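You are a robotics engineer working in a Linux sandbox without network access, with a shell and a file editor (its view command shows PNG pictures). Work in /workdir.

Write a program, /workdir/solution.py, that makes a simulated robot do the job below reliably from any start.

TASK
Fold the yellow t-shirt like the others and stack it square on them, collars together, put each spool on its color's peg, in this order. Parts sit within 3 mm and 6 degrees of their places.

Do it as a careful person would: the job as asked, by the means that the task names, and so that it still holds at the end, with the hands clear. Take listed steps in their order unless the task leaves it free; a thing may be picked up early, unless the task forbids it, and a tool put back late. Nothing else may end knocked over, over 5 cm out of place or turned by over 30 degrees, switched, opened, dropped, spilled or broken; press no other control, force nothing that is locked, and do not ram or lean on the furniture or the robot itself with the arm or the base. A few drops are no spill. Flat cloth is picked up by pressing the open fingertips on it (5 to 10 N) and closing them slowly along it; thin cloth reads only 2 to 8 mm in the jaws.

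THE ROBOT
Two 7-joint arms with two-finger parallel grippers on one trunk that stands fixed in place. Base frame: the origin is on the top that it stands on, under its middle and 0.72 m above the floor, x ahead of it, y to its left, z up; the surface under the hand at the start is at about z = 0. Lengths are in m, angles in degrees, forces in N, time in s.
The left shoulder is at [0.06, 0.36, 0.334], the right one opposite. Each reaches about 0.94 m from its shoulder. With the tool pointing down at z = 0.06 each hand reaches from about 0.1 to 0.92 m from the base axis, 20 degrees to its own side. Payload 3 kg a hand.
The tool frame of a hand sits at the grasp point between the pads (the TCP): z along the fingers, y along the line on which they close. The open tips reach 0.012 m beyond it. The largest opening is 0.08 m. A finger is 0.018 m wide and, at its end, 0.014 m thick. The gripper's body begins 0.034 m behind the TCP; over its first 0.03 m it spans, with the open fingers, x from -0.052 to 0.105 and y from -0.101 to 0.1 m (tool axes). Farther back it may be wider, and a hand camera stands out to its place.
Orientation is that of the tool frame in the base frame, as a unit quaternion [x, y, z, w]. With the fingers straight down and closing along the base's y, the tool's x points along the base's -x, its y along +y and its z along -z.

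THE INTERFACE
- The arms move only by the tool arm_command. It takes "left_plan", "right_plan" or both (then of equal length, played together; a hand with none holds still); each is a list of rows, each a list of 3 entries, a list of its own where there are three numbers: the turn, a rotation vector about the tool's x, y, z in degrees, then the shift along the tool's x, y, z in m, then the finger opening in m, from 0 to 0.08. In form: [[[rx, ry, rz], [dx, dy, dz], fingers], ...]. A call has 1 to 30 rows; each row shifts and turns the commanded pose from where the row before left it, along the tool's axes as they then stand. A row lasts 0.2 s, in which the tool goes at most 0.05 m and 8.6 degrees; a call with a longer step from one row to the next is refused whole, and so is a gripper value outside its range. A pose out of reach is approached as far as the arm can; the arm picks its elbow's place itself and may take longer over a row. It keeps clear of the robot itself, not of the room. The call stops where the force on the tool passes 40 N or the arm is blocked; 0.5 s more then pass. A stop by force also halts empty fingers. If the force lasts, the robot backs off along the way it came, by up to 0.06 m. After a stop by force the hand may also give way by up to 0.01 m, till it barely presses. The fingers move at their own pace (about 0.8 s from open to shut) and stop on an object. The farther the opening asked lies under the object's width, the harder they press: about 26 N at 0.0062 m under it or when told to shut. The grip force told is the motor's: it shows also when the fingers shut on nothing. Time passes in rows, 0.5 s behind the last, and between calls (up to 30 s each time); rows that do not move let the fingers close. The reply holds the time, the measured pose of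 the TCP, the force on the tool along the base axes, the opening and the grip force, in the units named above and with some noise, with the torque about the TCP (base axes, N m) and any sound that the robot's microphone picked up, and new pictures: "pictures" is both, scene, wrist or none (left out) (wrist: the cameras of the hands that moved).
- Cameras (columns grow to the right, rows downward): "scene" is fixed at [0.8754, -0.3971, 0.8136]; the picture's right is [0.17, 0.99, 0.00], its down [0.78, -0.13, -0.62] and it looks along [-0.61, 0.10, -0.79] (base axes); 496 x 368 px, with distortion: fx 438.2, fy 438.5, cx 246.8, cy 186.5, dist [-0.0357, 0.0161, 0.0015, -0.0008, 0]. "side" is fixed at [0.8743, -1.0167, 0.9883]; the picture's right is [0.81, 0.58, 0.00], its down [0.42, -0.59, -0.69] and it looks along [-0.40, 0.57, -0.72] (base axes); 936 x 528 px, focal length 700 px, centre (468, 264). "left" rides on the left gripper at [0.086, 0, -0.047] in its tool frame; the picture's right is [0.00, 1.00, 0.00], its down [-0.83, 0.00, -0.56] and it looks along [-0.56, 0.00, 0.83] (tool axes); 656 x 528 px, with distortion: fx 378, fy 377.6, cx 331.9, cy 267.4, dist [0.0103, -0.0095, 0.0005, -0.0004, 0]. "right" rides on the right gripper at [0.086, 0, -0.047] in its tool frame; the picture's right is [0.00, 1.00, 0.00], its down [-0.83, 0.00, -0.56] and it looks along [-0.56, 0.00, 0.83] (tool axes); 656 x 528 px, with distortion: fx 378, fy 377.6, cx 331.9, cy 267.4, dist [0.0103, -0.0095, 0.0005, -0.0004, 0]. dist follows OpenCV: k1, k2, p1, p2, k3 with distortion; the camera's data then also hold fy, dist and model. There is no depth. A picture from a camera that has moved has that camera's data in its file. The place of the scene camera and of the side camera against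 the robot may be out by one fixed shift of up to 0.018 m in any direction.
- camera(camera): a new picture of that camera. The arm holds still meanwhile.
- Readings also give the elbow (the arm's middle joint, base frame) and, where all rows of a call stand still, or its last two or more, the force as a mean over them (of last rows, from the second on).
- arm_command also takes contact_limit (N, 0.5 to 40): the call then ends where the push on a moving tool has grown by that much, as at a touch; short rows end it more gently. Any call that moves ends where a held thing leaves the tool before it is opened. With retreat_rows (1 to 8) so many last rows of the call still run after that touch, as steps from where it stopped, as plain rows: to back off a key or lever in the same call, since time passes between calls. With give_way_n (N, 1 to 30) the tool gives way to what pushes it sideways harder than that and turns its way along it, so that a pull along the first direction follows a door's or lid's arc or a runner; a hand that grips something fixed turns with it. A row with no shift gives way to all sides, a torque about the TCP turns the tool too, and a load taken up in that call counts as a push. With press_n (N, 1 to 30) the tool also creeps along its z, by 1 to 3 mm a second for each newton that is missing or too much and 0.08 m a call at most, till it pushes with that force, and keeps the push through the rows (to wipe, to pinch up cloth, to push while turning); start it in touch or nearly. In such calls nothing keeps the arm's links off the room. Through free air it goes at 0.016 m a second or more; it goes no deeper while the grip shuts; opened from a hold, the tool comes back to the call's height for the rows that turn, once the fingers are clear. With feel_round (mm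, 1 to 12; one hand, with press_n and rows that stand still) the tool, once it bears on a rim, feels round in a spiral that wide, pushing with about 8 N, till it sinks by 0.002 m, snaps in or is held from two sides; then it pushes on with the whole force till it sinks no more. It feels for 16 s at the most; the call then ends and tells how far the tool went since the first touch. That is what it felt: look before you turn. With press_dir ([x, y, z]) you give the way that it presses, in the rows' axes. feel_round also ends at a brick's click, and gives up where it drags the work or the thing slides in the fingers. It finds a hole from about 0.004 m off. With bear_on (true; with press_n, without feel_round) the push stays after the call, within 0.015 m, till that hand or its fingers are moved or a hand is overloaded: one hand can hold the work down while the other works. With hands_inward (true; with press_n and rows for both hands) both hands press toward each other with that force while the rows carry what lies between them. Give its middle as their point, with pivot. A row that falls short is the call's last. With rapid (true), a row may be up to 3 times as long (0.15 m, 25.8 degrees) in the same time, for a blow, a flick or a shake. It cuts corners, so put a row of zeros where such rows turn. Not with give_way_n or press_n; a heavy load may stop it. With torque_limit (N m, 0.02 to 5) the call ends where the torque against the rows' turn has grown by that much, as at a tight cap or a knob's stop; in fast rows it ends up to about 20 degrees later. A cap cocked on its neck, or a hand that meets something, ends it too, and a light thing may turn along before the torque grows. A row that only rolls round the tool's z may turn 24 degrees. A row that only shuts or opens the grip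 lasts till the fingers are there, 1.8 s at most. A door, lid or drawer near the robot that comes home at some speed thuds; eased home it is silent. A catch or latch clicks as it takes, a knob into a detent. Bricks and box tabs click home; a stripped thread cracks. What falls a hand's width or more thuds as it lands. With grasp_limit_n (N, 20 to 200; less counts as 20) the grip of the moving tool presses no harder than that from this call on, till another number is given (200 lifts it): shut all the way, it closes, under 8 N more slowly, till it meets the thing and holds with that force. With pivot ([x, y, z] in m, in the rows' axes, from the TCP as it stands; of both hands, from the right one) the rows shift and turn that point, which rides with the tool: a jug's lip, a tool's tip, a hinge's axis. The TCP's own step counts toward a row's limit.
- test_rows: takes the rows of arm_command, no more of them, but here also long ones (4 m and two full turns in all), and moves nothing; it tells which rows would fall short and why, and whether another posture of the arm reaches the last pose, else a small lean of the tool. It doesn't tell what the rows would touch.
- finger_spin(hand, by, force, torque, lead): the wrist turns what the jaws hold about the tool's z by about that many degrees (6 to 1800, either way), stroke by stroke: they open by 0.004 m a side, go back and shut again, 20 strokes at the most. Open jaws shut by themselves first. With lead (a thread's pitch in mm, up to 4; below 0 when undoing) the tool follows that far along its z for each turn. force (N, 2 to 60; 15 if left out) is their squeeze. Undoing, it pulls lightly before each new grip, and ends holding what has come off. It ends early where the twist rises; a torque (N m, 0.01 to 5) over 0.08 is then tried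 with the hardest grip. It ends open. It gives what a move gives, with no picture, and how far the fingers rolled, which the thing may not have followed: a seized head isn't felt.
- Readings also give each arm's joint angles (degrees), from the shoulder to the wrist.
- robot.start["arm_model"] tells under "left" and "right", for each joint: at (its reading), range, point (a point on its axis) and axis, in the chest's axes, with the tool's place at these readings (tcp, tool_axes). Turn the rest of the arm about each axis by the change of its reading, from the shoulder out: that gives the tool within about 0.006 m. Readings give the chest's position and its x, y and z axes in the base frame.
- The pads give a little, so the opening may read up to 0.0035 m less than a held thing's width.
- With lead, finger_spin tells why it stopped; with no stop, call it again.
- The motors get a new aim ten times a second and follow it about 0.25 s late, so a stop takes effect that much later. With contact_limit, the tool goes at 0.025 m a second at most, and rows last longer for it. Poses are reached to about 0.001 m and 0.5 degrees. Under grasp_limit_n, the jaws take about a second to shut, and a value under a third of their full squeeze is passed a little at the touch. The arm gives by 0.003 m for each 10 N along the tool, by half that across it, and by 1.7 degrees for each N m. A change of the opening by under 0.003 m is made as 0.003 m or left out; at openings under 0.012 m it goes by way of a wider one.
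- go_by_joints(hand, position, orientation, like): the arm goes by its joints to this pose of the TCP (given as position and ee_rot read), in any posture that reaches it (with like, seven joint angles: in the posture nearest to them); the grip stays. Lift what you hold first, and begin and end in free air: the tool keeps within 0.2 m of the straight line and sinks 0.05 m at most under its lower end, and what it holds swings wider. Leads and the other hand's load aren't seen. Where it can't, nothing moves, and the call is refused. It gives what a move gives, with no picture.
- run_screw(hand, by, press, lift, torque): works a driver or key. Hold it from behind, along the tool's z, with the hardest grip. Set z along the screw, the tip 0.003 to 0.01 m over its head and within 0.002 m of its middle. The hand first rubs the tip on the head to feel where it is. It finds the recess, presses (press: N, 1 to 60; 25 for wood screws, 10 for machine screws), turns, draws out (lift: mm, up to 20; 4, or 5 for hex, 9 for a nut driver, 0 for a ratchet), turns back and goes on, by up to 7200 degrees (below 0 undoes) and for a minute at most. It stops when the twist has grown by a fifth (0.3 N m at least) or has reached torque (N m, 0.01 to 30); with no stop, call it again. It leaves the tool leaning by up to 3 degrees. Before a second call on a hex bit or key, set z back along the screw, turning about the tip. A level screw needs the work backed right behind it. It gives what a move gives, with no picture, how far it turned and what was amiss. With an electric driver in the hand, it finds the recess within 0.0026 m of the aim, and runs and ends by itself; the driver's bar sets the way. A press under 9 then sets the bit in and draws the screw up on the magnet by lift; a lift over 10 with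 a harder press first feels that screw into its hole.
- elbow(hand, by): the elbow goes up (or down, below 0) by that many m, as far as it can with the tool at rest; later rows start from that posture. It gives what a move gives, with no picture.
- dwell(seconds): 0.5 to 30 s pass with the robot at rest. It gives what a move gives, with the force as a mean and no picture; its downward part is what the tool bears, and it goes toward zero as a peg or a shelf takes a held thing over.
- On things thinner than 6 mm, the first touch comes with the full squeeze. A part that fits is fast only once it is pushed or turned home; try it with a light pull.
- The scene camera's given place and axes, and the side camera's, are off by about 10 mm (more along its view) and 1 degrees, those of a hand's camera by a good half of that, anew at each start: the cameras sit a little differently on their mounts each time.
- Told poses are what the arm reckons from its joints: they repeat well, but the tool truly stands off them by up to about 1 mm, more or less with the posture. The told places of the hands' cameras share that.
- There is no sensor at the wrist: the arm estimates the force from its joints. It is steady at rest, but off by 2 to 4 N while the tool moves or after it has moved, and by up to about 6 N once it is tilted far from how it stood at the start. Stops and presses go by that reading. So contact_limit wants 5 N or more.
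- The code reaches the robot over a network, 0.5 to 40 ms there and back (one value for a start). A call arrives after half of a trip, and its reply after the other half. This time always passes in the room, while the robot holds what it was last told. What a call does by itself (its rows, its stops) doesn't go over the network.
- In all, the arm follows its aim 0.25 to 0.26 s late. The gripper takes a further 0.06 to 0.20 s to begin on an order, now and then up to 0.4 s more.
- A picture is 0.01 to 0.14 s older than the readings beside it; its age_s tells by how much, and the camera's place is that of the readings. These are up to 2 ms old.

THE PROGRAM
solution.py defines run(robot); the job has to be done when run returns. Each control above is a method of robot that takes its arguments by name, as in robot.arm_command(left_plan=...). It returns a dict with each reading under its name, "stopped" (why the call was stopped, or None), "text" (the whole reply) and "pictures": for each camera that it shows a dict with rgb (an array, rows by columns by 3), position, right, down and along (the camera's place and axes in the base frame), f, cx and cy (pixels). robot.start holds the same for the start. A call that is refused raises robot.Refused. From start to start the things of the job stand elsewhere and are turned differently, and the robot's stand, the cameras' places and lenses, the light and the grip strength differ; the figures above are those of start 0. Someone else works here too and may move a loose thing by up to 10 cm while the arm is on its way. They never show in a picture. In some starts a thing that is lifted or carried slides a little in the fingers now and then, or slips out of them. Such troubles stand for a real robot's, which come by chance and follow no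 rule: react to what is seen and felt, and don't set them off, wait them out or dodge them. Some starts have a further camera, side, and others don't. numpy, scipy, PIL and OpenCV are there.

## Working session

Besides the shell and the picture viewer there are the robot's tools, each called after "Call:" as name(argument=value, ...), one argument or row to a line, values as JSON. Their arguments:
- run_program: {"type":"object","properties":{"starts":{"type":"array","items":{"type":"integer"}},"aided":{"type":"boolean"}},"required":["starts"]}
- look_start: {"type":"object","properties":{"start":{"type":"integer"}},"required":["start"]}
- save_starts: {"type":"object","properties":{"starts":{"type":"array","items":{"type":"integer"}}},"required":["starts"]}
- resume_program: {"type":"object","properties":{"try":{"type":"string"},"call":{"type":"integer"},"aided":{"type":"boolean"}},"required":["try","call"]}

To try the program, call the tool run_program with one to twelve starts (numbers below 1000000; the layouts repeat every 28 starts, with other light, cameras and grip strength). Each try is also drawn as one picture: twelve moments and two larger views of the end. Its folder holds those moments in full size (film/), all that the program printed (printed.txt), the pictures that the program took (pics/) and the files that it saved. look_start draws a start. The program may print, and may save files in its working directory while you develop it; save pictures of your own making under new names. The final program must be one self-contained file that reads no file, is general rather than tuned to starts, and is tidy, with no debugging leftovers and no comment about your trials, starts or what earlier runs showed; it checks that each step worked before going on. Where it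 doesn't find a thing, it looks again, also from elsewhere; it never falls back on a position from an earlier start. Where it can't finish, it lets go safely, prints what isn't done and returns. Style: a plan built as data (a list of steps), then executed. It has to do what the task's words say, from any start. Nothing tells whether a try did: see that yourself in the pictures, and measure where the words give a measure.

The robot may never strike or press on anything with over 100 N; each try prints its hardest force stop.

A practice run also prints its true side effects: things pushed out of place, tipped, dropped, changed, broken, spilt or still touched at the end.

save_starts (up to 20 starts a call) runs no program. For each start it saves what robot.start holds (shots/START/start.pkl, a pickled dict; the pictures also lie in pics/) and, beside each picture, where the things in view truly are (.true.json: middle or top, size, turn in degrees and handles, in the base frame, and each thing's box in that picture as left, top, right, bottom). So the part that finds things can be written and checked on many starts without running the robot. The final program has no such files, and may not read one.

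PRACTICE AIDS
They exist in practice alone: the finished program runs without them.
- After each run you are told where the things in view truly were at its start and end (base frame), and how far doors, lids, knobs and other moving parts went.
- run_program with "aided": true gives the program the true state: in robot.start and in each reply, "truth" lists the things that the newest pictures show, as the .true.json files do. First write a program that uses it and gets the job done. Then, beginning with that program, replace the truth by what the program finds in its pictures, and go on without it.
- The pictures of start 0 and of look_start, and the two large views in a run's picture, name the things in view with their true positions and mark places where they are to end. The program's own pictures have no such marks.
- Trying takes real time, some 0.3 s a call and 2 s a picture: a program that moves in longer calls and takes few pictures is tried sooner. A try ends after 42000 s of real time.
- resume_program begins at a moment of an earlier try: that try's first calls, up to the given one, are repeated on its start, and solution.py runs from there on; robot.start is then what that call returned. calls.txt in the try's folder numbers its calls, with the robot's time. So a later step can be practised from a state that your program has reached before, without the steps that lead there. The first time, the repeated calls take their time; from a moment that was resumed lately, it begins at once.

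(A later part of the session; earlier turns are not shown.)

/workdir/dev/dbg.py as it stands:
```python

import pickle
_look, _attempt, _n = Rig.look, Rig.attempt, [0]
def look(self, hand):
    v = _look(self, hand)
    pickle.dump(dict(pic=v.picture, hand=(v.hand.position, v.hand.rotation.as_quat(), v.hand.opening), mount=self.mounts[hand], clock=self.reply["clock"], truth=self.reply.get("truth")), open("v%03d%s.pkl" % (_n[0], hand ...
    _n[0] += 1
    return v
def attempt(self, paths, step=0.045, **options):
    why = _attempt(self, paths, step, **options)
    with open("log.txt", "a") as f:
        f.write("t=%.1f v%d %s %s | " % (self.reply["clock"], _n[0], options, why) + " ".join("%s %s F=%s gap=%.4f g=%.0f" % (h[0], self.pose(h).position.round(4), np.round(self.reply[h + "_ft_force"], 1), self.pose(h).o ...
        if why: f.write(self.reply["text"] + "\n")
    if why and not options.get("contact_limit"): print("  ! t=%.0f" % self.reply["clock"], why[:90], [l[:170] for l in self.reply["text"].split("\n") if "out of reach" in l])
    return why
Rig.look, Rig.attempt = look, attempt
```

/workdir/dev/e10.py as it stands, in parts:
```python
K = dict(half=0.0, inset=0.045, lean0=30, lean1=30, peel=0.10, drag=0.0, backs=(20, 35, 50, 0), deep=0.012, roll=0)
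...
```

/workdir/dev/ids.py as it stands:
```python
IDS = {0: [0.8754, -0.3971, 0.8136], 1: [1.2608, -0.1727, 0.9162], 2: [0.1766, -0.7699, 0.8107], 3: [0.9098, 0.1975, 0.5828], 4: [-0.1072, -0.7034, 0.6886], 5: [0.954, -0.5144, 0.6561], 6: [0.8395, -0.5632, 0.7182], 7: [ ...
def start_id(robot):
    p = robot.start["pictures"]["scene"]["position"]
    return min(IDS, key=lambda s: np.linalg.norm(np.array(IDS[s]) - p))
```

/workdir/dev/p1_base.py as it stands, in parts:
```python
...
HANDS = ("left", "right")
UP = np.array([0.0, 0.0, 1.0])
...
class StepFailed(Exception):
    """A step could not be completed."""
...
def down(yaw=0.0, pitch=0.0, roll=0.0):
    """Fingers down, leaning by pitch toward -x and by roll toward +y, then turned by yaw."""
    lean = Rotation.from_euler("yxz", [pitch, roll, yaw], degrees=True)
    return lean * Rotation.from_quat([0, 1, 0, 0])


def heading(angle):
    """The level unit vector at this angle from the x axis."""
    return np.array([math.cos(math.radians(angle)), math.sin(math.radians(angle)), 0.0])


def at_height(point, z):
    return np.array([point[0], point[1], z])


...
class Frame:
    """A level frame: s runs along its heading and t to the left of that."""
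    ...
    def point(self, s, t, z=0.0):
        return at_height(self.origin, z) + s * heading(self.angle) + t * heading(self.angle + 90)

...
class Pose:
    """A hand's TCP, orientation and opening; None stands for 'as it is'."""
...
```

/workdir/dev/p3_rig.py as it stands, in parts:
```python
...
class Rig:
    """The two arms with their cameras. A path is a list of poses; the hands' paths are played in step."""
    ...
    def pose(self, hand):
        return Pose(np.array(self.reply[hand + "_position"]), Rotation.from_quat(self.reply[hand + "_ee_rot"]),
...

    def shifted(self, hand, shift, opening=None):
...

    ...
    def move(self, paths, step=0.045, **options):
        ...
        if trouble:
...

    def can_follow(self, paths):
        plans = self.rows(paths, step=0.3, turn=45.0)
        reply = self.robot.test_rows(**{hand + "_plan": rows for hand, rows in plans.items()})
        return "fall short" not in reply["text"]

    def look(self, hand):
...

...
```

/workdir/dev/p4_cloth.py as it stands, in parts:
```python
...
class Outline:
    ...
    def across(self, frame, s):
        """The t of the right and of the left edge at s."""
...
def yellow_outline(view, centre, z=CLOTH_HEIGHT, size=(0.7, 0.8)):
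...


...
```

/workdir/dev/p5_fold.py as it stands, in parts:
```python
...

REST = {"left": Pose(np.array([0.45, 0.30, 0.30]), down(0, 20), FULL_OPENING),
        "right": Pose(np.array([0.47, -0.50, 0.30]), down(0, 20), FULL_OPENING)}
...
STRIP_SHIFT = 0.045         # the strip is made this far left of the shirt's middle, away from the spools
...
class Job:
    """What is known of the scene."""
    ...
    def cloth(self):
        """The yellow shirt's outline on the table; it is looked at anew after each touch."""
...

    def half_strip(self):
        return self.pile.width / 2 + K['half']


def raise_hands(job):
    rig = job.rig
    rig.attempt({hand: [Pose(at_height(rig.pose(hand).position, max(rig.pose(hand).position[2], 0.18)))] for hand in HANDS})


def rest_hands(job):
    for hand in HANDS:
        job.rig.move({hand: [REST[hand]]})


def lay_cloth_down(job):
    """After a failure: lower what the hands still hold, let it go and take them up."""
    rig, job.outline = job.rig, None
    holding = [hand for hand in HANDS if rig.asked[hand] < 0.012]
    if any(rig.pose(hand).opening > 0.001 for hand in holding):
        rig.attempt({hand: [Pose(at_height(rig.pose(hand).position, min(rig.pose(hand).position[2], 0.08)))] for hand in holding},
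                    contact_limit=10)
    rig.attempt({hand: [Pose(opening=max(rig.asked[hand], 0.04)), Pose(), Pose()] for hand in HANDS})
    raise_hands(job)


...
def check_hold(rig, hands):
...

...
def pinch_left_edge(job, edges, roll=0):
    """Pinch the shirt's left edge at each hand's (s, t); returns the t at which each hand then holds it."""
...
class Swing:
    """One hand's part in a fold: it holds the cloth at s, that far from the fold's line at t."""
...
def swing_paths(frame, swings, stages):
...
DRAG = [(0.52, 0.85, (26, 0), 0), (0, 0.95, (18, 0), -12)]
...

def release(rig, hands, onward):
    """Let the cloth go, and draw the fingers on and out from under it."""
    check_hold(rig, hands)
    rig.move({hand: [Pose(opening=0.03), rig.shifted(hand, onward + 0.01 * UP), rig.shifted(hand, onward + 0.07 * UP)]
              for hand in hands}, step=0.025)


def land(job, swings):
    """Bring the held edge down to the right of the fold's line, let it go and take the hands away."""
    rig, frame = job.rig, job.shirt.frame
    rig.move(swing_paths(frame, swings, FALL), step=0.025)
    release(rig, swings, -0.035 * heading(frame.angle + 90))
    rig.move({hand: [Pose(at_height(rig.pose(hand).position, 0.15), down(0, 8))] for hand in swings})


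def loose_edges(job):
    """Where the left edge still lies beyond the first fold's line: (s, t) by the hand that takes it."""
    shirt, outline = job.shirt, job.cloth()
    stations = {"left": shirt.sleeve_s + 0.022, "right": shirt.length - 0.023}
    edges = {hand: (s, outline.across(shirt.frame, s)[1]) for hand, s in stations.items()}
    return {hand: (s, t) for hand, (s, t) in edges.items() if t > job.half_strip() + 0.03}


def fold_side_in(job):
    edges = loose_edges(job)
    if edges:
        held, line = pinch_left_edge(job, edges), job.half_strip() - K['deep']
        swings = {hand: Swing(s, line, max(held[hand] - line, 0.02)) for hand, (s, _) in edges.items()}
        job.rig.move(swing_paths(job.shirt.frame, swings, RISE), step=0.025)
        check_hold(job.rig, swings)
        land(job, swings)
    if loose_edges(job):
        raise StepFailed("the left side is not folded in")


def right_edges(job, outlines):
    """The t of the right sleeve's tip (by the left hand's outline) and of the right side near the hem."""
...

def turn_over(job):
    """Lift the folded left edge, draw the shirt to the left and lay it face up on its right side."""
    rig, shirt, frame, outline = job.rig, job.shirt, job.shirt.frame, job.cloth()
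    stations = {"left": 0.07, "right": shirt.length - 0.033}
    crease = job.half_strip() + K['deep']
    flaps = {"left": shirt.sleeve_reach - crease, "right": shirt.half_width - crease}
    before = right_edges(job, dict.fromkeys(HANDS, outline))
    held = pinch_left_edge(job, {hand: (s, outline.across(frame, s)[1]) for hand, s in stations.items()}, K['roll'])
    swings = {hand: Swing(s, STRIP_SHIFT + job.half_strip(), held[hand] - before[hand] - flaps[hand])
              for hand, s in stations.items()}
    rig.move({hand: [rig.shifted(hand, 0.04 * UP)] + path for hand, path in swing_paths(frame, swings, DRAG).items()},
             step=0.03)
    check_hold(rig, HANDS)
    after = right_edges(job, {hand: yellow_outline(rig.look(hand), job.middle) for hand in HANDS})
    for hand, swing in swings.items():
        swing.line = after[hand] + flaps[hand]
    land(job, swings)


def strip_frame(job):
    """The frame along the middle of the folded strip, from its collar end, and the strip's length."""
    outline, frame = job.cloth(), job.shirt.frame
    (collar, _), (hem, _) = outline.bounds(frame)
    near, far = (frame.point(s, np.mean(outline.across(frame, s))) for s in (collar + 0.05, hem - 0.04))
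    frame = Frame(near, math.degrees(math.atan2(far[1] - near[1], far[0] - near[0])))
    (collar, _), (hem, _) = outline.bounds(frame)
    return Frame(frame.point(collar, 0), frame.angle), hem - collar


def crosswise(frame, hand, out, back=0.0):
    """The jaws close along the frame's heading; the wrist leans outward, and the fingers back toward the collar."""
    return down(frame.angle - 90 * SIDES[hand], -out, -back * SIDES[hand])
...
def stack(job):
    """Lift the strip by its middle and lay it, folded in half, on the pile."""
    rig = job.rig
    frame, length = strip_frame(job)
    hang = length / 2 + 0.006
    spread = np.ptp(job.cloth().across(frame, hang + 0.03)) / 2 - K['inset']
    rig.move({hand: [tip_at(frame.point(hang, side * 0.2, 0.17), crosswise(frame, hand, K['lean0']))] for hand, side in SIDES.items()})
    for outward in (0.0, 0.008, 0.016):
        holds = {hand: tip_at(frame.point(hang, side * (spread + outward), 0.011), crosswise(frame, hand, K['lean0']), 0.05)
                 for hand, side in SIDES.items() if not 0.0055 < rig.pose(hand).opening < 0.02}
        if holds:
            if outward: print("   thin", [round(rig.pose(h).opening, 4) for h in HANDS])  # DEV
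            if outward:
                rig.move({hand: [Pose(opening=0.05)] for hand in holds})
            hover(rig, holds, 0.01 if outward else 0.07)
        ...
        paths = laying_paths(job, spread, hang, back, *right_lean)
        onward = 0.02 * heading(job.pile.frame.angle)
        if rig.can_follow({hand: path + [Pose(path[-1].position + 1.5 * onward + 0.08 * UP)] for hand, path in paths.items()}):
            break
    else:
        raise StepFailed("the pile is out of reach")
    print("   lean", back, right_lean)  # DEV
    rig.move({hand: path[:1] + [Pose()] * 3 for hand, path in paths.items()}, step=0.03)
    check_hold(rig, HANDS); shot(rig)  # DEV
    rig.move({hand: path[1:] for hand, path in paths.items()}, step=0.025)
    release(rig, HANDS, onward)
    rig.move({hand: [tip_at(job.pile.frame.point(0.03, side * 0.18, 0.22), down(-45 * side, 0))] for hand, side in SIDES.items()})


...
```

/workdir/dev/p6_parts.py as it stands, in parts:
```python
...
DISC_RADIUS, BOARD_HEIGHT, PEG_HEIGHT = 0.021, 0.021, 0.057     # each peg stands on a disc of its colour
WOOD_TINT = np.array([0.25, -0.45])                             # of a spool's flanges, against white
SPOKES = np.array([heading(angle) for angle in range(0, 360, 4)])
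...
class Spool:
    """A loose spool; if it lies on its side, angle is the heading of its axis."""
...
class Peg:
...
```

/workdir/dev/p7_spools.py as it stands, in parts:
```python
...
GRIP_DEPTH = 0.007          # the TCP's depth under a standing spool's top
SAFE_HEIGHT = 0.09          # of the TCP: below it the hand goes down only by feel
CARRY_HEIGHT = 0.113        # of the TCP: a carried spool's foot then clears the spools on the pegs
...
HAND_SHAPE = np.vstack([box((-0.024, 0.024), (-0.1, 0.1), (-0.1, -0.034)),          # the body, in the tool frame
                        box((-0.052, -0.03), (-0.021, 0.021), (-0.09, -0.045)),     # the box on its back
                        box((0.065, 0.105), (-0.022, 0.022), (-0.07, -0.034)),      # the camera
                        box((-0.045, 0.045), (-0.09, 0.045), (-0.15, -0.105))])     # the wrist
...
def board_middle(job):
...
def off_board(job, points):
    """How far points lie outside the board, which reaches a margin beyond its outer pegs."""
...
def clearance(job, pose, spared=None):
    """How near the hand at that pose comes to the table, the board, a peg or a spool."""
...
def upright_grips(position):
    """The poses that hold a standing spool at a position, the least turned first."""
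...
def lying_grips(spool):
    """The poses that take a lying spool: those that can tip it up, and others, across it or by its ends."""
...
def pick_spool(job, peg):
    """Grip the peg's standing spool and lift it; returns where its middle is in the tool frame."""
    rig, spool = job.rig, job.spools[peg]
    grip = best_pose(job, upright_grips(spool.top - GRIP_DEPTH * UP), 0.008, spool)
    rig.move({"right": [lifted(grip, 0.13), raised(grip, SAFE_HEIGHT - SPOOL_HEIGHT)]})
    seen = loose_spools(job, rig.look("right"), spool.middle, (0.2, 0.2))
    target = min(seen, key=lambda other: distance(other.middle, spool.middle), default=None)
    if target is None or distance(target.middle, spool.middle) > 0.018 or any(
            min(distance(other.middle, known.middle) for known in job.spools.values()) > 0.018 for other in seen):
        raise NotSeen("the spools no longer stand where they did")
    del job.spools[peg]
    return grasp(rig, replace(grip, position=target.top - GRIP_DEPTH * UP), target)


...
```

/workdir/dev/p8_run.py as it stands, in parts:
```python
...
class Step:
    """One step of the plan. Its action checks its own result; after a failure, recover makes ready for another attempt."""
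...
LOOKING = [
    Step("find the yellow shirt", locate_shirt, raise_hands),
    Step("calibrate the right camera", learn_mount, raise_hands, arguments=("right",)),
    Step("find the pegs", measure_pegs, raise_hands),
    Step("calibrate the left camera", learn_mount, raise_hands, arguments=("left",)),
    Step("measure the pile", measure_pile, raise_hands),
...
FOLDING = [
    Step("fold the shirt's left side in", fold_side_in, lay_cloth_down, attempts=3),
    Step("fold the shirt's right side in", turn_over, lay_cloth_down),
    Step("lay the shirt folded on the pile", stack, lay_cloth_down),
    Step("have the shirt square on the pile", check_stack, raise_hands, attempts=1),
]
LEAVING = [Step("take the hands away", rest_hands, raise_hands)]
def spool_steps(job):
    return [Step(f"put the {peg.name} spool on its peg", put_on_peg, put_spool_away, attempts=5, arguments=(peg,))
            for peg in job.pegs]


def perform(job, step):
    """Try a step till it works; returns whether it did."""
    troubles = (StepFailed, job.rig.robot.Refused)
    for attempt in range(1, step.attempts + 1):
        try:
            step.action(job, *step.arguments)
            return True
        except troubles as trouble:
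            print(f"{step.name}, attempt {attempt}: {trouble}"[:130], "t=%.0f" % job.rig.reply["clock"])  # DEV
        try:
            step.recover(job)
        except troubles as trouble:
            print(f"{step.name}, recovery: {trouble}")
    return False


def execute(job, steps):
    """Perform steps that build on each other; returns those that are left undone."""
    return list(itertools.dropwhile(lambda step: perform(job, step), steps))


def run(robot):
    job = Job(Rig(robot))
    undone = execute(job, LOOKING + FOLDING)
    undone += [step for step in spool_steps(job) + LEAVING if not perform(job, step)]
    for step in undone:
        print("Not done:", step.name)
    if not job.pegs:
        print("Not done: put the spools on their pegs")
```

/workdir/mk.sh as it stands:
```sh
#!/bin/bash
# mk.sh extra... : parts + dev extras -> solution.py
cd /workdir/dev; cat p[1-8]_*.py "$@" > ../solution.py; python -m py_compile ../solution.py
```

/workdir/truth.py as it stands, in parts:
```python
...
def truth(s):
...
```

```bash
cd /workdir/dev; python - <<'E'
s=open('p6_parts.py').read()
s=s.replace('''WOOD_TINT = ''','''BOARD_MARGIN = 0.028                                            # from the outer pegs to the board's edge
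WOOD_TINT = ''',1)
open('p6_parts.py','w').write(s)

s=open('p3_rig.py').read()
s=s.replace('''    def can_follow(self, paths):''','''    def unwind(self, hand, pose):
        """Go to a pose by the joints, in the posture nearest to the one that the arm began in."""
        self.reply = self.robot.go_by_joints(hand=hand, position=pose.position.tolist(), orientation=pose.rotation.as_quat().tolist(),
                                             like=list(self.robot.start[hand + "_joint angles"]))

    def can_follow(self, paths):''')
open('p3_rig.py','w').write(s)

s=open('p5_fold.py').read()
a=s.index('def raise_hands'); b=s.index('def lay_cloth_down')
s=s[:a]+'''def rest_hands(job):
    """Take both hands up and aside, into easy postures."""
    rig = job.rig
    rig.attempt({hand: [Pose(at_height(rig.pose(hand).position, max(rig.pose(hand).position[2], 0.2)))] for hand in HANDS})
    for hand in reversed(HANDS):
        rig.unwind(hand, REST[hand])
        rig.move({hand: [REST[hand]]})


'''+s[b:]
s=s.replace("    raise_hands(job)\n","    rest_hands(job)\n")
s=s.replace('''REST = {"left": Pose(np.array([0.45, 0.30, 0.30])''','''REST = {"left": Pose(np.array([0.45, 0.38, 0.32])''')
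s=s.replace('''    def half_strip(self):
        return self.pile.width / 2 + K['half']
''','''    def half_strip(self, hand):
        """Half the folded strip's width at a hand's end; it is less at the shoulders, which spread again later."""
        return self.pile.width / 2 - (K['taper'] if hand == "left" else K['half'])
''')
s=s.replace('''def release(rig, hands, onward):
    """Let the cloth go, and draw the fingers on and out from under it."""
    check_hold(rig, hands)
    rig.move({hand: [Pose(opening=0.03), rig.shifted(hand, onward + 0.01 * UP), rig.shifted(hand, onward + 0.07 * UP)]
              for hand in hands}, step=0.025)
''','''def release(rig, hands, onward, rotation=None):
    """Let the cloth go, draw the fingers on and out from under it, and rise while turning to a rotation."""
    check_hold(rig, hands)
    rig.move({hand: [Pose(opening=0.03), rig.shifted(hand, onward + 0.01 * UP),
                     replace(rig.shifted(hand, onward + 0.08 * UP), rotation=rotation)] for hand in hands}, step=0.025)
''')
s=s.replace('''    release(rig, swings, -0.035 * heading(frame.angle + 90))
    rig.move({hand: [Pose(at_height(rig.pose(hand).position, 0.15), down(0, 8))] for hand in swings})
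''','''    release(rig, swings, -0.035 * heading(frame.angle + 90), down(0, 8))
''')
s=s.replace("if t > job.half_strip() + 0.03}","if t > job.half_strip(hand) + 0.03}")
s=s.replace('''        held, line = pinch_left_edge(job, edges), job.half_strip() - K['deep']
        swings = {hand: Swing(s, line, max(held[hand] - line, 0.02)) for hand, (s, _) in edges.items()}
''','''        held, lines = pinch_left_edge(job, edges), {hand: job.half_strip(hand) - K['deep'] for hand in HANDS}
        swings = {hand: Swing(s, lines[hand], max(held[hand] - lines[hand], 0.02)) for hand, (s, _) in edges.items()}
''')
a=s.index('def turn_over'); b=s.index('def strip_frame')
s=s[:a]+'''def turn_over(job):
    """Lift the folded left edge, draw the shirt to the left and lay it face up on its right side."""
    rig, shirt, frame, outline = job.rig, job.shirt, job.shirt.frame, job.cloth()
    stations = {"left": 0.07, "right": shirt.length - 0.033}
    flaps = {hand: reach - job.half_strip(hand) - K['deep'] for hand, reach in zip(HANDS, (shirt.sleeve_reach, shirt.half_width))}
    before = right_edges(job, dict.fromkeys(HANDS, outline))
    held = pinch_left_edge(job, {hand: (s, outline.across(frame, s)[1]) for hand, s in stations.items()}, K['roll'])
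    swings = {hand: Swing(s, STRIP_SHIFT + job.pile.width / 2, held[hand] - before[hand] - flaps[hand])
              for hand, s in stations.items()}
    rig.move({hand: [rig.shifted(hand, 0.04 * UP)] + path for hand, path in swing_paths(frame, swings, DRAG).items()},
             step=0.03)
    check_hold(rig, HANDS)
    after = right_edges(job, {hand: yellow_outline(rig.look(hand), job.middle) for hand in HANDS})
    for hand, swing in swings.items():
        swing.line = after[hand] + flaps[hand]
    land(job, swings)


def is_strip(job):
    stations = np.linspace(0.12, 0.88, 12) * job.shirt.length
    return all(np.ptp(job.cloth().across(job.shirt.frame, s)) < job.pile.width + 0.05 for s in stations)


def fold_other_side_in(job):
    if not is_strip(job):
        turn_over(job)
    if not is_strip(job):
        raise StepFailed("the right side is not folded in")


'''+s[b:]
s=s.replace('''    spread = np.ptp(job.cloth().across(frame, hang + 0.03)) / 2 - K['inset']
''','''    spread = max(np.ptp(job.cloth().across(frame, hang + 0.03)) / 2 - K['inset'], 0.04)
''')
open('p5_fold.py','w').write(s)

s=open('p8_run.py').read()
s=s.replace('raise_hands','rest_hands').replace('turn_over, lay','fold_other_side_in, lay').replace('attempts=5','attempts=6')
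a=s.index('def perform'); b=s.index('def execute')
s=s[:a]+'''def perform(job, step):
    """Try a step till it works; returns whether it did."""
    troubles = (StepFailed, job.rig.robot.Refused)
    for attempt in range(1, step.attempts + 1):
        try:
            step.action(job, *step.arguments)
            return True
        except troubles as trouble:
            blocked = isinstance(trouble, Blocked)
            print(f"{step.name}, attempt {attempt}: {trouble}"[:130], "t=%.0f" % job.rig.reply["clock"])  # DEV
        try:
            step.recover(job)
        except troubles as trouble:
            print(f"{step.name}, recovery: {trouble}")
        if blocked:
            break
    return False


'''+s[b:]
s=s.replace('''    undone += [step for step in spool_steps(job) + LEAVING if not perform(job, step)]
''','''    postponed = [step for step in spool_steps(job) if not perform(job, step)]
    undone += [step for step in postponed + LEAVING if not perform(job, step)]
''')
open('p8_run.py','w').write(s)
E
cat > t_p.py <<'E'
from common import *
sys.path.insert(0,'/workdir'); from truth import truth
from collections import Counter
rng=np.random.default_rng(0)
def scene(s):
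    T=truth(s); T=list(T.values()) if isinstance(T,dict) else T
    b=[t for t in T if 'board' in t['name']][0]; c=np.array(b['centre'])
    job=Job(None); job.pegs=[Peg(at_height(c+[x,y,0],BOARD_HEIGHT),None) for x in(-.0335,.0335) for y in(-.0545,0,.0545)]
    sp=[Spool(at_height(t['centre'],.022)) for t in T if 'darning' in t['name']]
    job.spools=dict(zip(job.pegs,sp)); return job
if sys.argv[1]=='n':
  for s in range(28):
    job=scene(s); out=[]
    for peg,sp in job.spools.items():
        G=upright_grips(sp.top-GRIP_DEPTH*UP); r=[min(clearance(job,g,sp),.008) for g in G]; out.append((int(np.argmax(r)),round(max(r),4)))
    if any(o!=(0,.008) for o in out): print(s,out)
  for s in (0,3,2):
    job=scene(s); job.spools={}; out=[]
    for peg in job.pegs:
        G=upright_grips(peg.foot+.037*UP); r=[min(clearance(job,g),.008) for g in G]; out.append((int(np.argmax(r)),round(max(r),4))); peg.filled=True
    print('seat',s,out)
else:
  C=Counter(); bad=[]
  for i in range(300):
    job=scene(rng.integers(28)); k=rng.integers(6)
    for p in job.pegs[:k]: p.filled=True
    for p in job.pegs[:k+1]: job.spools.pop(p)
    c=board_middle(job); kind=('table','board','touch')[i%3]
    if kind=='touch' and i%2: kind='edge'
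    for _ in range(3000):
        a=rng.uniform(-90,90); m=c+[rng.uniform(-.1,.3),rng.uniform(-.14,.2),0]
        pts=np.array([Frame(m,a).point(s,t) for s in np.linspace(-.022,.022,7) for t in np.linspace(-.0155,.0155,5)])
        gb=off_board(job,pts).min(); gs=min([1]+[np.linalg.norm((pts-o.middle)[:,:2],axis=1).min()-.0155 for o in job.spools.values()])
        if kind=='board':
            if off_board(job,m)<-0.004 and min(np.linalg.norm((pts-p.foot)[:,:2],axis=1).min()-(.0155 if p.filled else .004) for p in job.pegs)>0: break
        elif gb>0 and gs>0 and (kind=='table' or (gs<.002 if kind=='touch' else gb<.002)): break
    else: continue
    sp=Spool(at_height(m,.0155+(.021 if kind=='board' else 0)),a)
    def best():
        t,o=lying_grips(sp); rt=max(clearance(job,g) for g in t)
        if rt>=.003: return 'tips'
        r=max(clearance(job,g) for g in t+o); return 'moves' if r>=.003 else 'tight' if r>0 else 'none'
    r=best()
    if r=='none':
        for p in job.spools: p.filled=True
        job.spools={}; r='later '+best()
    C[kind,r]+=1
  print(sorted(C.items()))
E
python t_p.py n; time python t_p.py l
```

```text
0 [(0, 0.008), (5, 0.008), (0, 0.008), (0, 0.008), (0, 0.008), (0, 0.008)]
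1 [(0, 0.008), (0, 0.008), (0, 0.008), (2, 0.008), (0, 0.008), (0, 0.008)]
2 [(0, 0.008), (2, 0.008), (0, 0.008), (0, 0.008), (0, 0.008), (0, 0.008)]
4 [(0, 0.008), (0, 0.008), (0, 0.008), (0, 0.008), (5, 0.008), (0, 0.008)]
5 [(0, 0.008), (5, 0.008), (0, 0.008), (4, 0.008), (6, 0.008), (0, 0.008)]
7 [(3, 0.008), (0, 0.008), (5, 0.008), (0, 0.008), (0, 0.008), (2, 0.008)]
8 [(0, 0.008), (0, 0.008), (4, 0.008), (0, 0.008), (0, 0.008), (0, 0.008)]
9 [(0, 0.008), (0, 0.008), (0, 0.008), (3, 0.008), (5, 0.008), (0, 0.008)]
11 [(0, 0.008), (1, 0.008), (3, 0.008), (0, 0.008), (0, 0.008), (0, 0.008)]
13 [(3, 0.008), (0, 0.008), (0, 0.008), (0, 0.008), (0, 0.008), (0, 0.008)]
14 [(0, 0.008), (7, 0.008), (0, 0.008), (5, 0.008), (0, 0.008), (0, 0.008)]
15 [(0, 0.008), (14, 0.008), (0, 0.008), (0, 0.008), (2, 0.008), (0, 0.008)]
16 [(0, 0.008), (0, 0.008), (0, 0.008), (0, 0.008), (1, 0.008), (0, 0.008)]
17 [(1, 0.008), (0, 0.008), (0, 0.008), (0, 0.008), (0, 0.008), (0, 0.008)]
21 [(6, 0.008), (0, 0.008), (0, 0.008), (0, 0.008), (0, 0.008), (0, 0.008)]
22 [(7, 0.008), (8, 0.008), (8, 0.008), (0, 0.008), (0, 0.008), (0, 0.008)]
23 [(0, 0.008), (3, 0.008), (3, 0.008), (0, 0.008), (0, 0.008), (5, 0.008)]
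25 [(5, 0.008), (0, 0.008), (0, 0.008), (0, 0.008), (3, 0.008), (0, 0.008)]
26 [(0, 0.008), (0, 0.008), (0, 0.008), (0, 0.008), (7, 0.008), (0, 0.008)]
27 [(0, 0.008), (3, 0.008), (3, 0.008), (0, 0.008), (3, 0.008), (1, 0.008)]
seat 0 [(0, 0.008), (3, 0.008), (3, 0.008), (0, 0.008), (3, 0.008), (3, 0.008)]
seat 3 [(0, 0.008), (3, 0.008), (3, 0.008), (0, 0.008), (3, 0.008), (3, 0.008)]
seat 2 [(0, 0.008), (3, 0.008), (3, 0.008), (0, 0.008), (3, 0.008), (3, 0.008)]
[(('board', 'later none'), 9), (('board', 'moves'), 67), (('board', 'tight'), 15), (('board', 'tips'), 9), (('edge', 'moves'), 27), (('edge', 'tight'), 15), (('edge', 'tips'), 8), (('table', 'moves'), 50), (('table', 'tight'), 4), (('table', 'tips'), 46), (('touch', 'later tight'), 1), (('touch', 'moves'), 23), (('touch', 'tight'), 2), (('touch', 'tips'), 13)]
real	0m19.108s
user	0m19.201s
sys	0m0.096s
```

```bash
cd /workdir/dev; sed -i 's/^SAFE_HEIGHT = 0.09  /SAFE_HEIGHT = 0.085 /; s/raised(grip, SAFE_HEIGHT - SPOOL_HEIGHT)/lifted(grip, SAFE_HEIGHT)/' p7_spools.py
sed -i '/^    shot(rig)  # DEV$/d; s/    check_hold(rig, HANDS); shot(rig)  # DEV/    check_hold(rig, HANDS)/' p5_fold.py
cat > e12.py <<'E'
K = dict(half=0.002, taper=0.01, inset=0.045, lean0=30, lean1=30, peel=0.10, drag=0.0, backs=(20, 35, 50, 0), deep=0.016, roll=-3)
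VAR = {s: dict(taper=t) for t, S in ((0.006, (6, 10, 17, 22)), (0.010, (7, 19, 23, 27)), (0.014, (12, 15, 21, 26))) for s in S}
_c, DROPS = [0], {}
def carry(rig, peg, path):
    _c[0] += 1
    if _c[0] not in DROPS:
        return rig.move({"right": path}, step=0.025)
    D = DROPS[_c[0]]
    if isinstance(D, tuple):
        rig.move({"right": [Pose(path[0].position + [D[0], 0, 0], down(D[1], 30)), Pose(rotation=down(D[1], -15)), Pose(path[0].position + [D[0], 0, -0.02])]})
        rig.attempt({"right": [Pose(opening=0.045), Pose(), Pose()]})
        raise StepFailed("test drop %s" % (D,))
    rows = rig.rows({"right": path}, 0.025, 8.0)["right"]
    left = np.cumsum([np.linalg.norm(r[1]) for r in rows][::-1])[::-1]
    for r, l in zip(rows, left):
        if l <= D: r[2] = 0.045
    rig.reply = rig.robot.arm_command(right_plan=(rows + [[[0, 0, 0], [0, 0, 0], 0.045]])[:30]); rig.asked["right"] = 0.045
    raise StepFailed("test drop %s" % D)
def _strip(job):
    o = job.cloth(); f, L = strip_frame(job)
    print("   strip", round(f.angle, 1), *[round(float(np.ptp(o.across(f, s))), 3) for s in (0.05, 0.112, 0.25, 0.41)])
FOLDING.insert(2, Step("strip", _strip, rest_hands))
_run = run
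def run(robot):
    s = start_id(robot); K.update(VAR[s]); i = list(VAR).index(s)
    DROPS.update({2: (0.06, 0.09, 0.12, 0.16)[i % 4], 6: (0.0, (-50, -20, 20)[i % 3])})
    _run(robot)
E
cat > e13.py <<'E'
def run(robot):
    DROPS.update({1: (0.0, {6: -50, 7: 20, 12: -20, 22: 0}[start_id(robot)])})
    job = Job(Rig(robot)); execute(job, LOOKING[:3])
    print([perform(job, s) for s in spool_steps(job)[1:2] + LEAVING])
E
cd ..; ./mk.sh dbg.py ids.py e12.py e13.py
```

```text
(no output)
```

Call:
run_program(
  starts=[6,7,12,22],
  aided=true,
)

```text
start 6: the program ran to its end; ended at 186 s after 114 calls; force stops 0; side effects: none; picture: runs/018_start6/film.png
truly, at the start (base frame, m): yellow t-shirt middle [0.356, -0.055, 0.002], its own corners (two of the hem, then the upper outer ends) [[0.587, 0.112, 0.002], [0.588, -0.221, 0.002], [0.241, -0.307, 0.003], [0.241, 0.197, 0.003]], the middle of its top edge [0.153, -0.055, 0.002], 100% lying open; red darning spool middle [0.575, -0.46, 0.022], turned -130.0 degrees; green darning spool middle [0.458, -0.45, 0.022], turned -130.0 degrees; white darning spool middle [0.422, -0.385, 0.022], turned 105.0 degrees; blue darning spool middle [0.539, -0.327, 0.022], turned -28.0 degrees; orange darning spool middle [0.371, -0.312, 0.022], turned 102.0 degrees; purple darning spool middle [0.428, -0.515, 0.022], turned -59.0 degrees; spool peg board middle [0.28, -0.44, 0.029], turned 90.0 degrees
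truly, at the end (base frame, m): yellow t-shirt middle [0.357, -0.059, 0.002], its own corners (two of the hem, then the upper outer ends) [[0.581, 0.106, 0.002], [0.587, -0.223, 0.002], [0.243, -0.307, 0.002], [0.249, 0.193, 0.002]], the middle of its top edge [0.155, -0.057, 0.002], 100% lying open; red darning spool middle [0.575, -0.46, 0.022], turned -130.0 degrees; green darning spool middle [0.243, -0.438, 0.044], turned -69.0 degrees; white darning spool middle [0.422, -0.385, 0.022], turned 105.0 degrees; blue darning spool middle [0.539, -0.327, 0.022], turned -28.0 degrees; orange darning spool middle [0.371, -0.312, 0.022], turned 102.0 degrees; purple darning spool middle [0.429, -0.517, 0.022], turned -59.0 degrees; folded blue t-shirt middle [0.459, 0.333, 0.031], turned 88.0 degrees; folded green t-shirt middle [0.461, 0.344, 0.01], turned 86.0 degrees; spool peg board middle [0.277, -0.439, 0.029], turned 89.0 degrees
    survey 3 [] 0
put the green spool on its peg, attempt 1: test drop (0.0, -50) t=60
    survey 3 [('gr', [0.379, -0.436, 0.016], -48)] 0
    lying [ 0.379 -0.435  0.016] -48 tips False open 0.04 room 0.002
    lying [ 0.409 -0.095  0.016] 0 tips True open 0.044 room 0.007
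    feel 2 0.0308
[True, True]

start 7: the program ran to its end; ended at 180 s after 114 calls; force stops 0; side effects: none; picture: runs/018_start7/film.png
truly, at the start (base frame, m): yellow t-shirt middle [0.356, -0.055, 0.002], its own corners (two of the hem, then the upper outer ends) [[0.587, 0.112, 0.002], [0.588, -0.221, 0.002], [0.241, -0.307, 0.003], [0.241, 0.197, 0.003]], the middle of its top edge [0.153, -0.055, 0.002], 100% lying open; red darning spool middle [0.484, -0.45, 0.022], turned -91.0 degrees; green darning spool middle [0.412, -0.264, 0.022], turned -41.0 degrees; white darning spool middle [0.421, -0.439, 0.022], turned -98.0 degrees; blue darning spool middle [0.547, -0.445, 0.022], turned 169.0 degrees; orange darning spool middle [0.468, -0.344, 0.022], turned -42.0 degrees; purple darning spool middle [0.365, -0.324, 0.022], turned 84.0 degrees; spool peg board middle [0.28, -0.44, 0.029], turned 90.0 degrees
truly, at the end (base frame, m): yellow t-shirt middle [0.354, -0.054, 0.002], its own corners (two of the hem, then the upper outer ends) [[0.585, 0.108, 0.002], [0.579, -0.216, 0.002], [0.242, -0.307, 0.002], [0.241, 0.198, 0.002]], the middle of its top edge [0.153, -0.055, 0.002], 100% lying open; red darning spool middle [0.484, -0.45, 0.022], turned -91.0 degrees; green darning spool middle [0.246, -0.44, 0.044], turned 110.0 degrees; white darning spool middle [0.424, -0.437, 0.022], turned -95.0 degrees; blue darning spool middle [0.547, -0.445, 0.022], turned 169.0 degrees; orange darning spool middle [0.468, -0.344, 0.022], turned -42.0 degrees; purple darning spool middle [0.365, -0.324, 0.022], turned 84.0 degrees; folded blue t-shirt middle [0.377, 0.352, 0.031], turned 82.0 degrees; folded green t-shirt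 middle [0.38, 0.366, 0.01], turned 79.0 degrees; spool peg board middle [0.279, -0.439, 0.029], turned 91.0 degrees
    survey 3 [] 0
put the green spool on its peg, attempt 1: test drop (0.0, 20) t=62
    survey 3 [('gr', [0.386, -0.434, 0.016], -60)] 0
    lying [ 0.384 -0.434  0.016] -54 tips False open 0.04 room 0.002
    lying [ 0.405 -0.093  0.016] 0 tips True open 0.044 room 0.007
    feel 2 0.0309
[True, True]

start 12: the program ran to its end; ended at 163 s after 113 calls; force stops 0; side effects: none; picture: runs/018_start12/film.png
truly, at the start (base frame, m): yellow t-shirt middle [0.356, -0.055, 0.002], its own corners (two of the hem, then the upper outer ends) [[0.587, 0.112, 0.002], [0.588, -0.221, 0.002], [0.241, -0.307, 0.003], [0.241, 0.197, 0.003]], the middle of its top edge [0.153, -0.055, 0.002], 100% lying open; red darning spool middle [0.557, -0.48, 0.022], turned 179.0 degrees; green darning spool middle [0.458, -0.442, 0.022], turned -170.0 degrees; white darning spool middle [0.479, -0.521, 0.022], turned -15.0 degrees; blue darning spool middle [0.48, -0.267, 0.022], turned -65.0 degrees; orange darning spool middle [0.42, -0.347, 0.022], turned 89.0 degrees; purple darning spool middle [0.559, -0.359, 0.022], turned 70.0 degrees; spool peg board middle [0.28, -0.44, 0.029], turned 90.0 degrees
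truly, at the end (base frame, m): yellow t-shirt middle [0.356, -0.056, 0.002], its own corners (two of the hem, then the upper outer ends) [[0.586, 0.111, 0.002], [0.588, -0.222, 0.002], [0.241, -0.307, 0.003], [0.243, 0.196, 0.002]], the middle of its top edge [0.154, -0.055, 0.002], 100% lying open; red darning spool middle [0.557, -0.48, 0.022], turned 179.0 degrees; green darning spool middle [0.247, -0.438, 0.044], turned -63.0 degrees; white darning spool middle [0.479, -0.521, 0.022], turned -15.0 degrees; blue darning spool middle [0.48, -0.267, 0.022], turned -65.0 degrees; orange darning spool middle [0.42, -0.347, 0.022], turned 89.0 degrees; purple darning spool middle [0.559, -0.359, 0.022], turned 70.0 degrees; folded blue t-shirt middle [0.454, 0.329, 0.031], turned 100.0 degrees; folded green t-shirt middle [0.452, 0.332, 0.01], turned 97.0 degrees; spool peg board middle [0.28, -0.438, 0.029], turned 89.0 degrees
    survey 3 [] 0
put the green spool on its peg, attempt 1: test drop (0.0, -20) t=61
    survey 3 [('gr', [0.379, -0.434, 0.016], -18)] 0
    lying [ 0.378 -0.435  0.016] -18 tips False open 0.04 room 0.005
    lying [ 0.409 -0.091  0.016] 30 tips True open 0.044 room 0.007
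[True, True]

start 22: the program ran to its end; ended at 179 s after 114 calls; force stops 0; side effects: none; picture: runs/018_start22/film.png
truly, at the start (base frame, m): yellow t-shirt middle [0.356, -0.055, 0.002], its own corners (two of the hem, then the upper outer ends) [[0.587, 0.112, 0.002], [0.587, -0.221, 0.002], [0.241, -0.307, 0.003], [0.241, 0.197, 0.003]], the middle of its top edge [0.153, -0.055, 0.002], 100% lying open; red darning spool middle [0.431, -0.301, 0.022], turned 9.0 degrees; green darning spool middle [0.442, -0.441, 0.022], turned -98.0 degrees; white darning spool middle [0.412, -0.356, 0.022], turned 70.0 degrees; blue darning spool middle [0.5, -0.467, 0.022], turned 35.0 degrees; orange darning spool middle [0.535, -0.376, 0.022], turned 108.0 degrees; purple darning spool middle [0.545, -0.302, 0.022], turned -79.0 degrees; spool peg board middle [0.28, -0.44, 0.029], turned 90.0 degrees
truly, at the end (base frame, m): yellow t-shirt middle [0.358, -0.06, 0.002], its own corners (two of the hem, then the upper outer ends) [[0.584, 0.105, 0.002], [0.587, -0.227, 0.002], [0.241, -0.308, 0.002], [0.25, 0.192, 0.002]], the middle of its top edge [0.157, -0.057, 0.002], 100% lying open; red darning spool middle [0.431, -0.301, 0.022], turned 9.0 degrees; green darning spool middle [0.246, -0.438, 0.044], turned -69.0 degrees; white darning spool middle [0.412, -0.356, 0.022], turned 70.0 degrees; blue darning spool middle [0.5, -0.467, 0.022], turned 35.0 degrees; orange darning spool middle [0.535, -0.376, 0.022], turned 108.0 degrees; purple darning spool middle [0.545, -0.302, 0.022], turned -79.0 degrees; folded blue t-shirt middle [0.369, 0.363, 0.031], turned 95.0 degrees; folded green t-shirt middle [0.367, 0.369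, 0.01], turned 92.0 degrees; spool peg board middle [0.279, -0.439, 0.029], turned 89.0 degrees
    survey 3 [] 0
put the green spool on its peg, attempt 1: test drop (0.0, 0) t=58
    survey 3 [('gr', [0.369, -0.442, 0.016], 0)] 0
    lying [ 0.37  -0.443  0.016] 0 tips False open 0.04 room 0.005
    lying [ 0.414 -0.097  0.016] 54 tips True open 0.044 room 0.007
    feel 2 0.0307
[True, True]
```

```bash
cd /workdir
./mk.sh dbg.py ids.py e12.py
```

```text
(no output)
```

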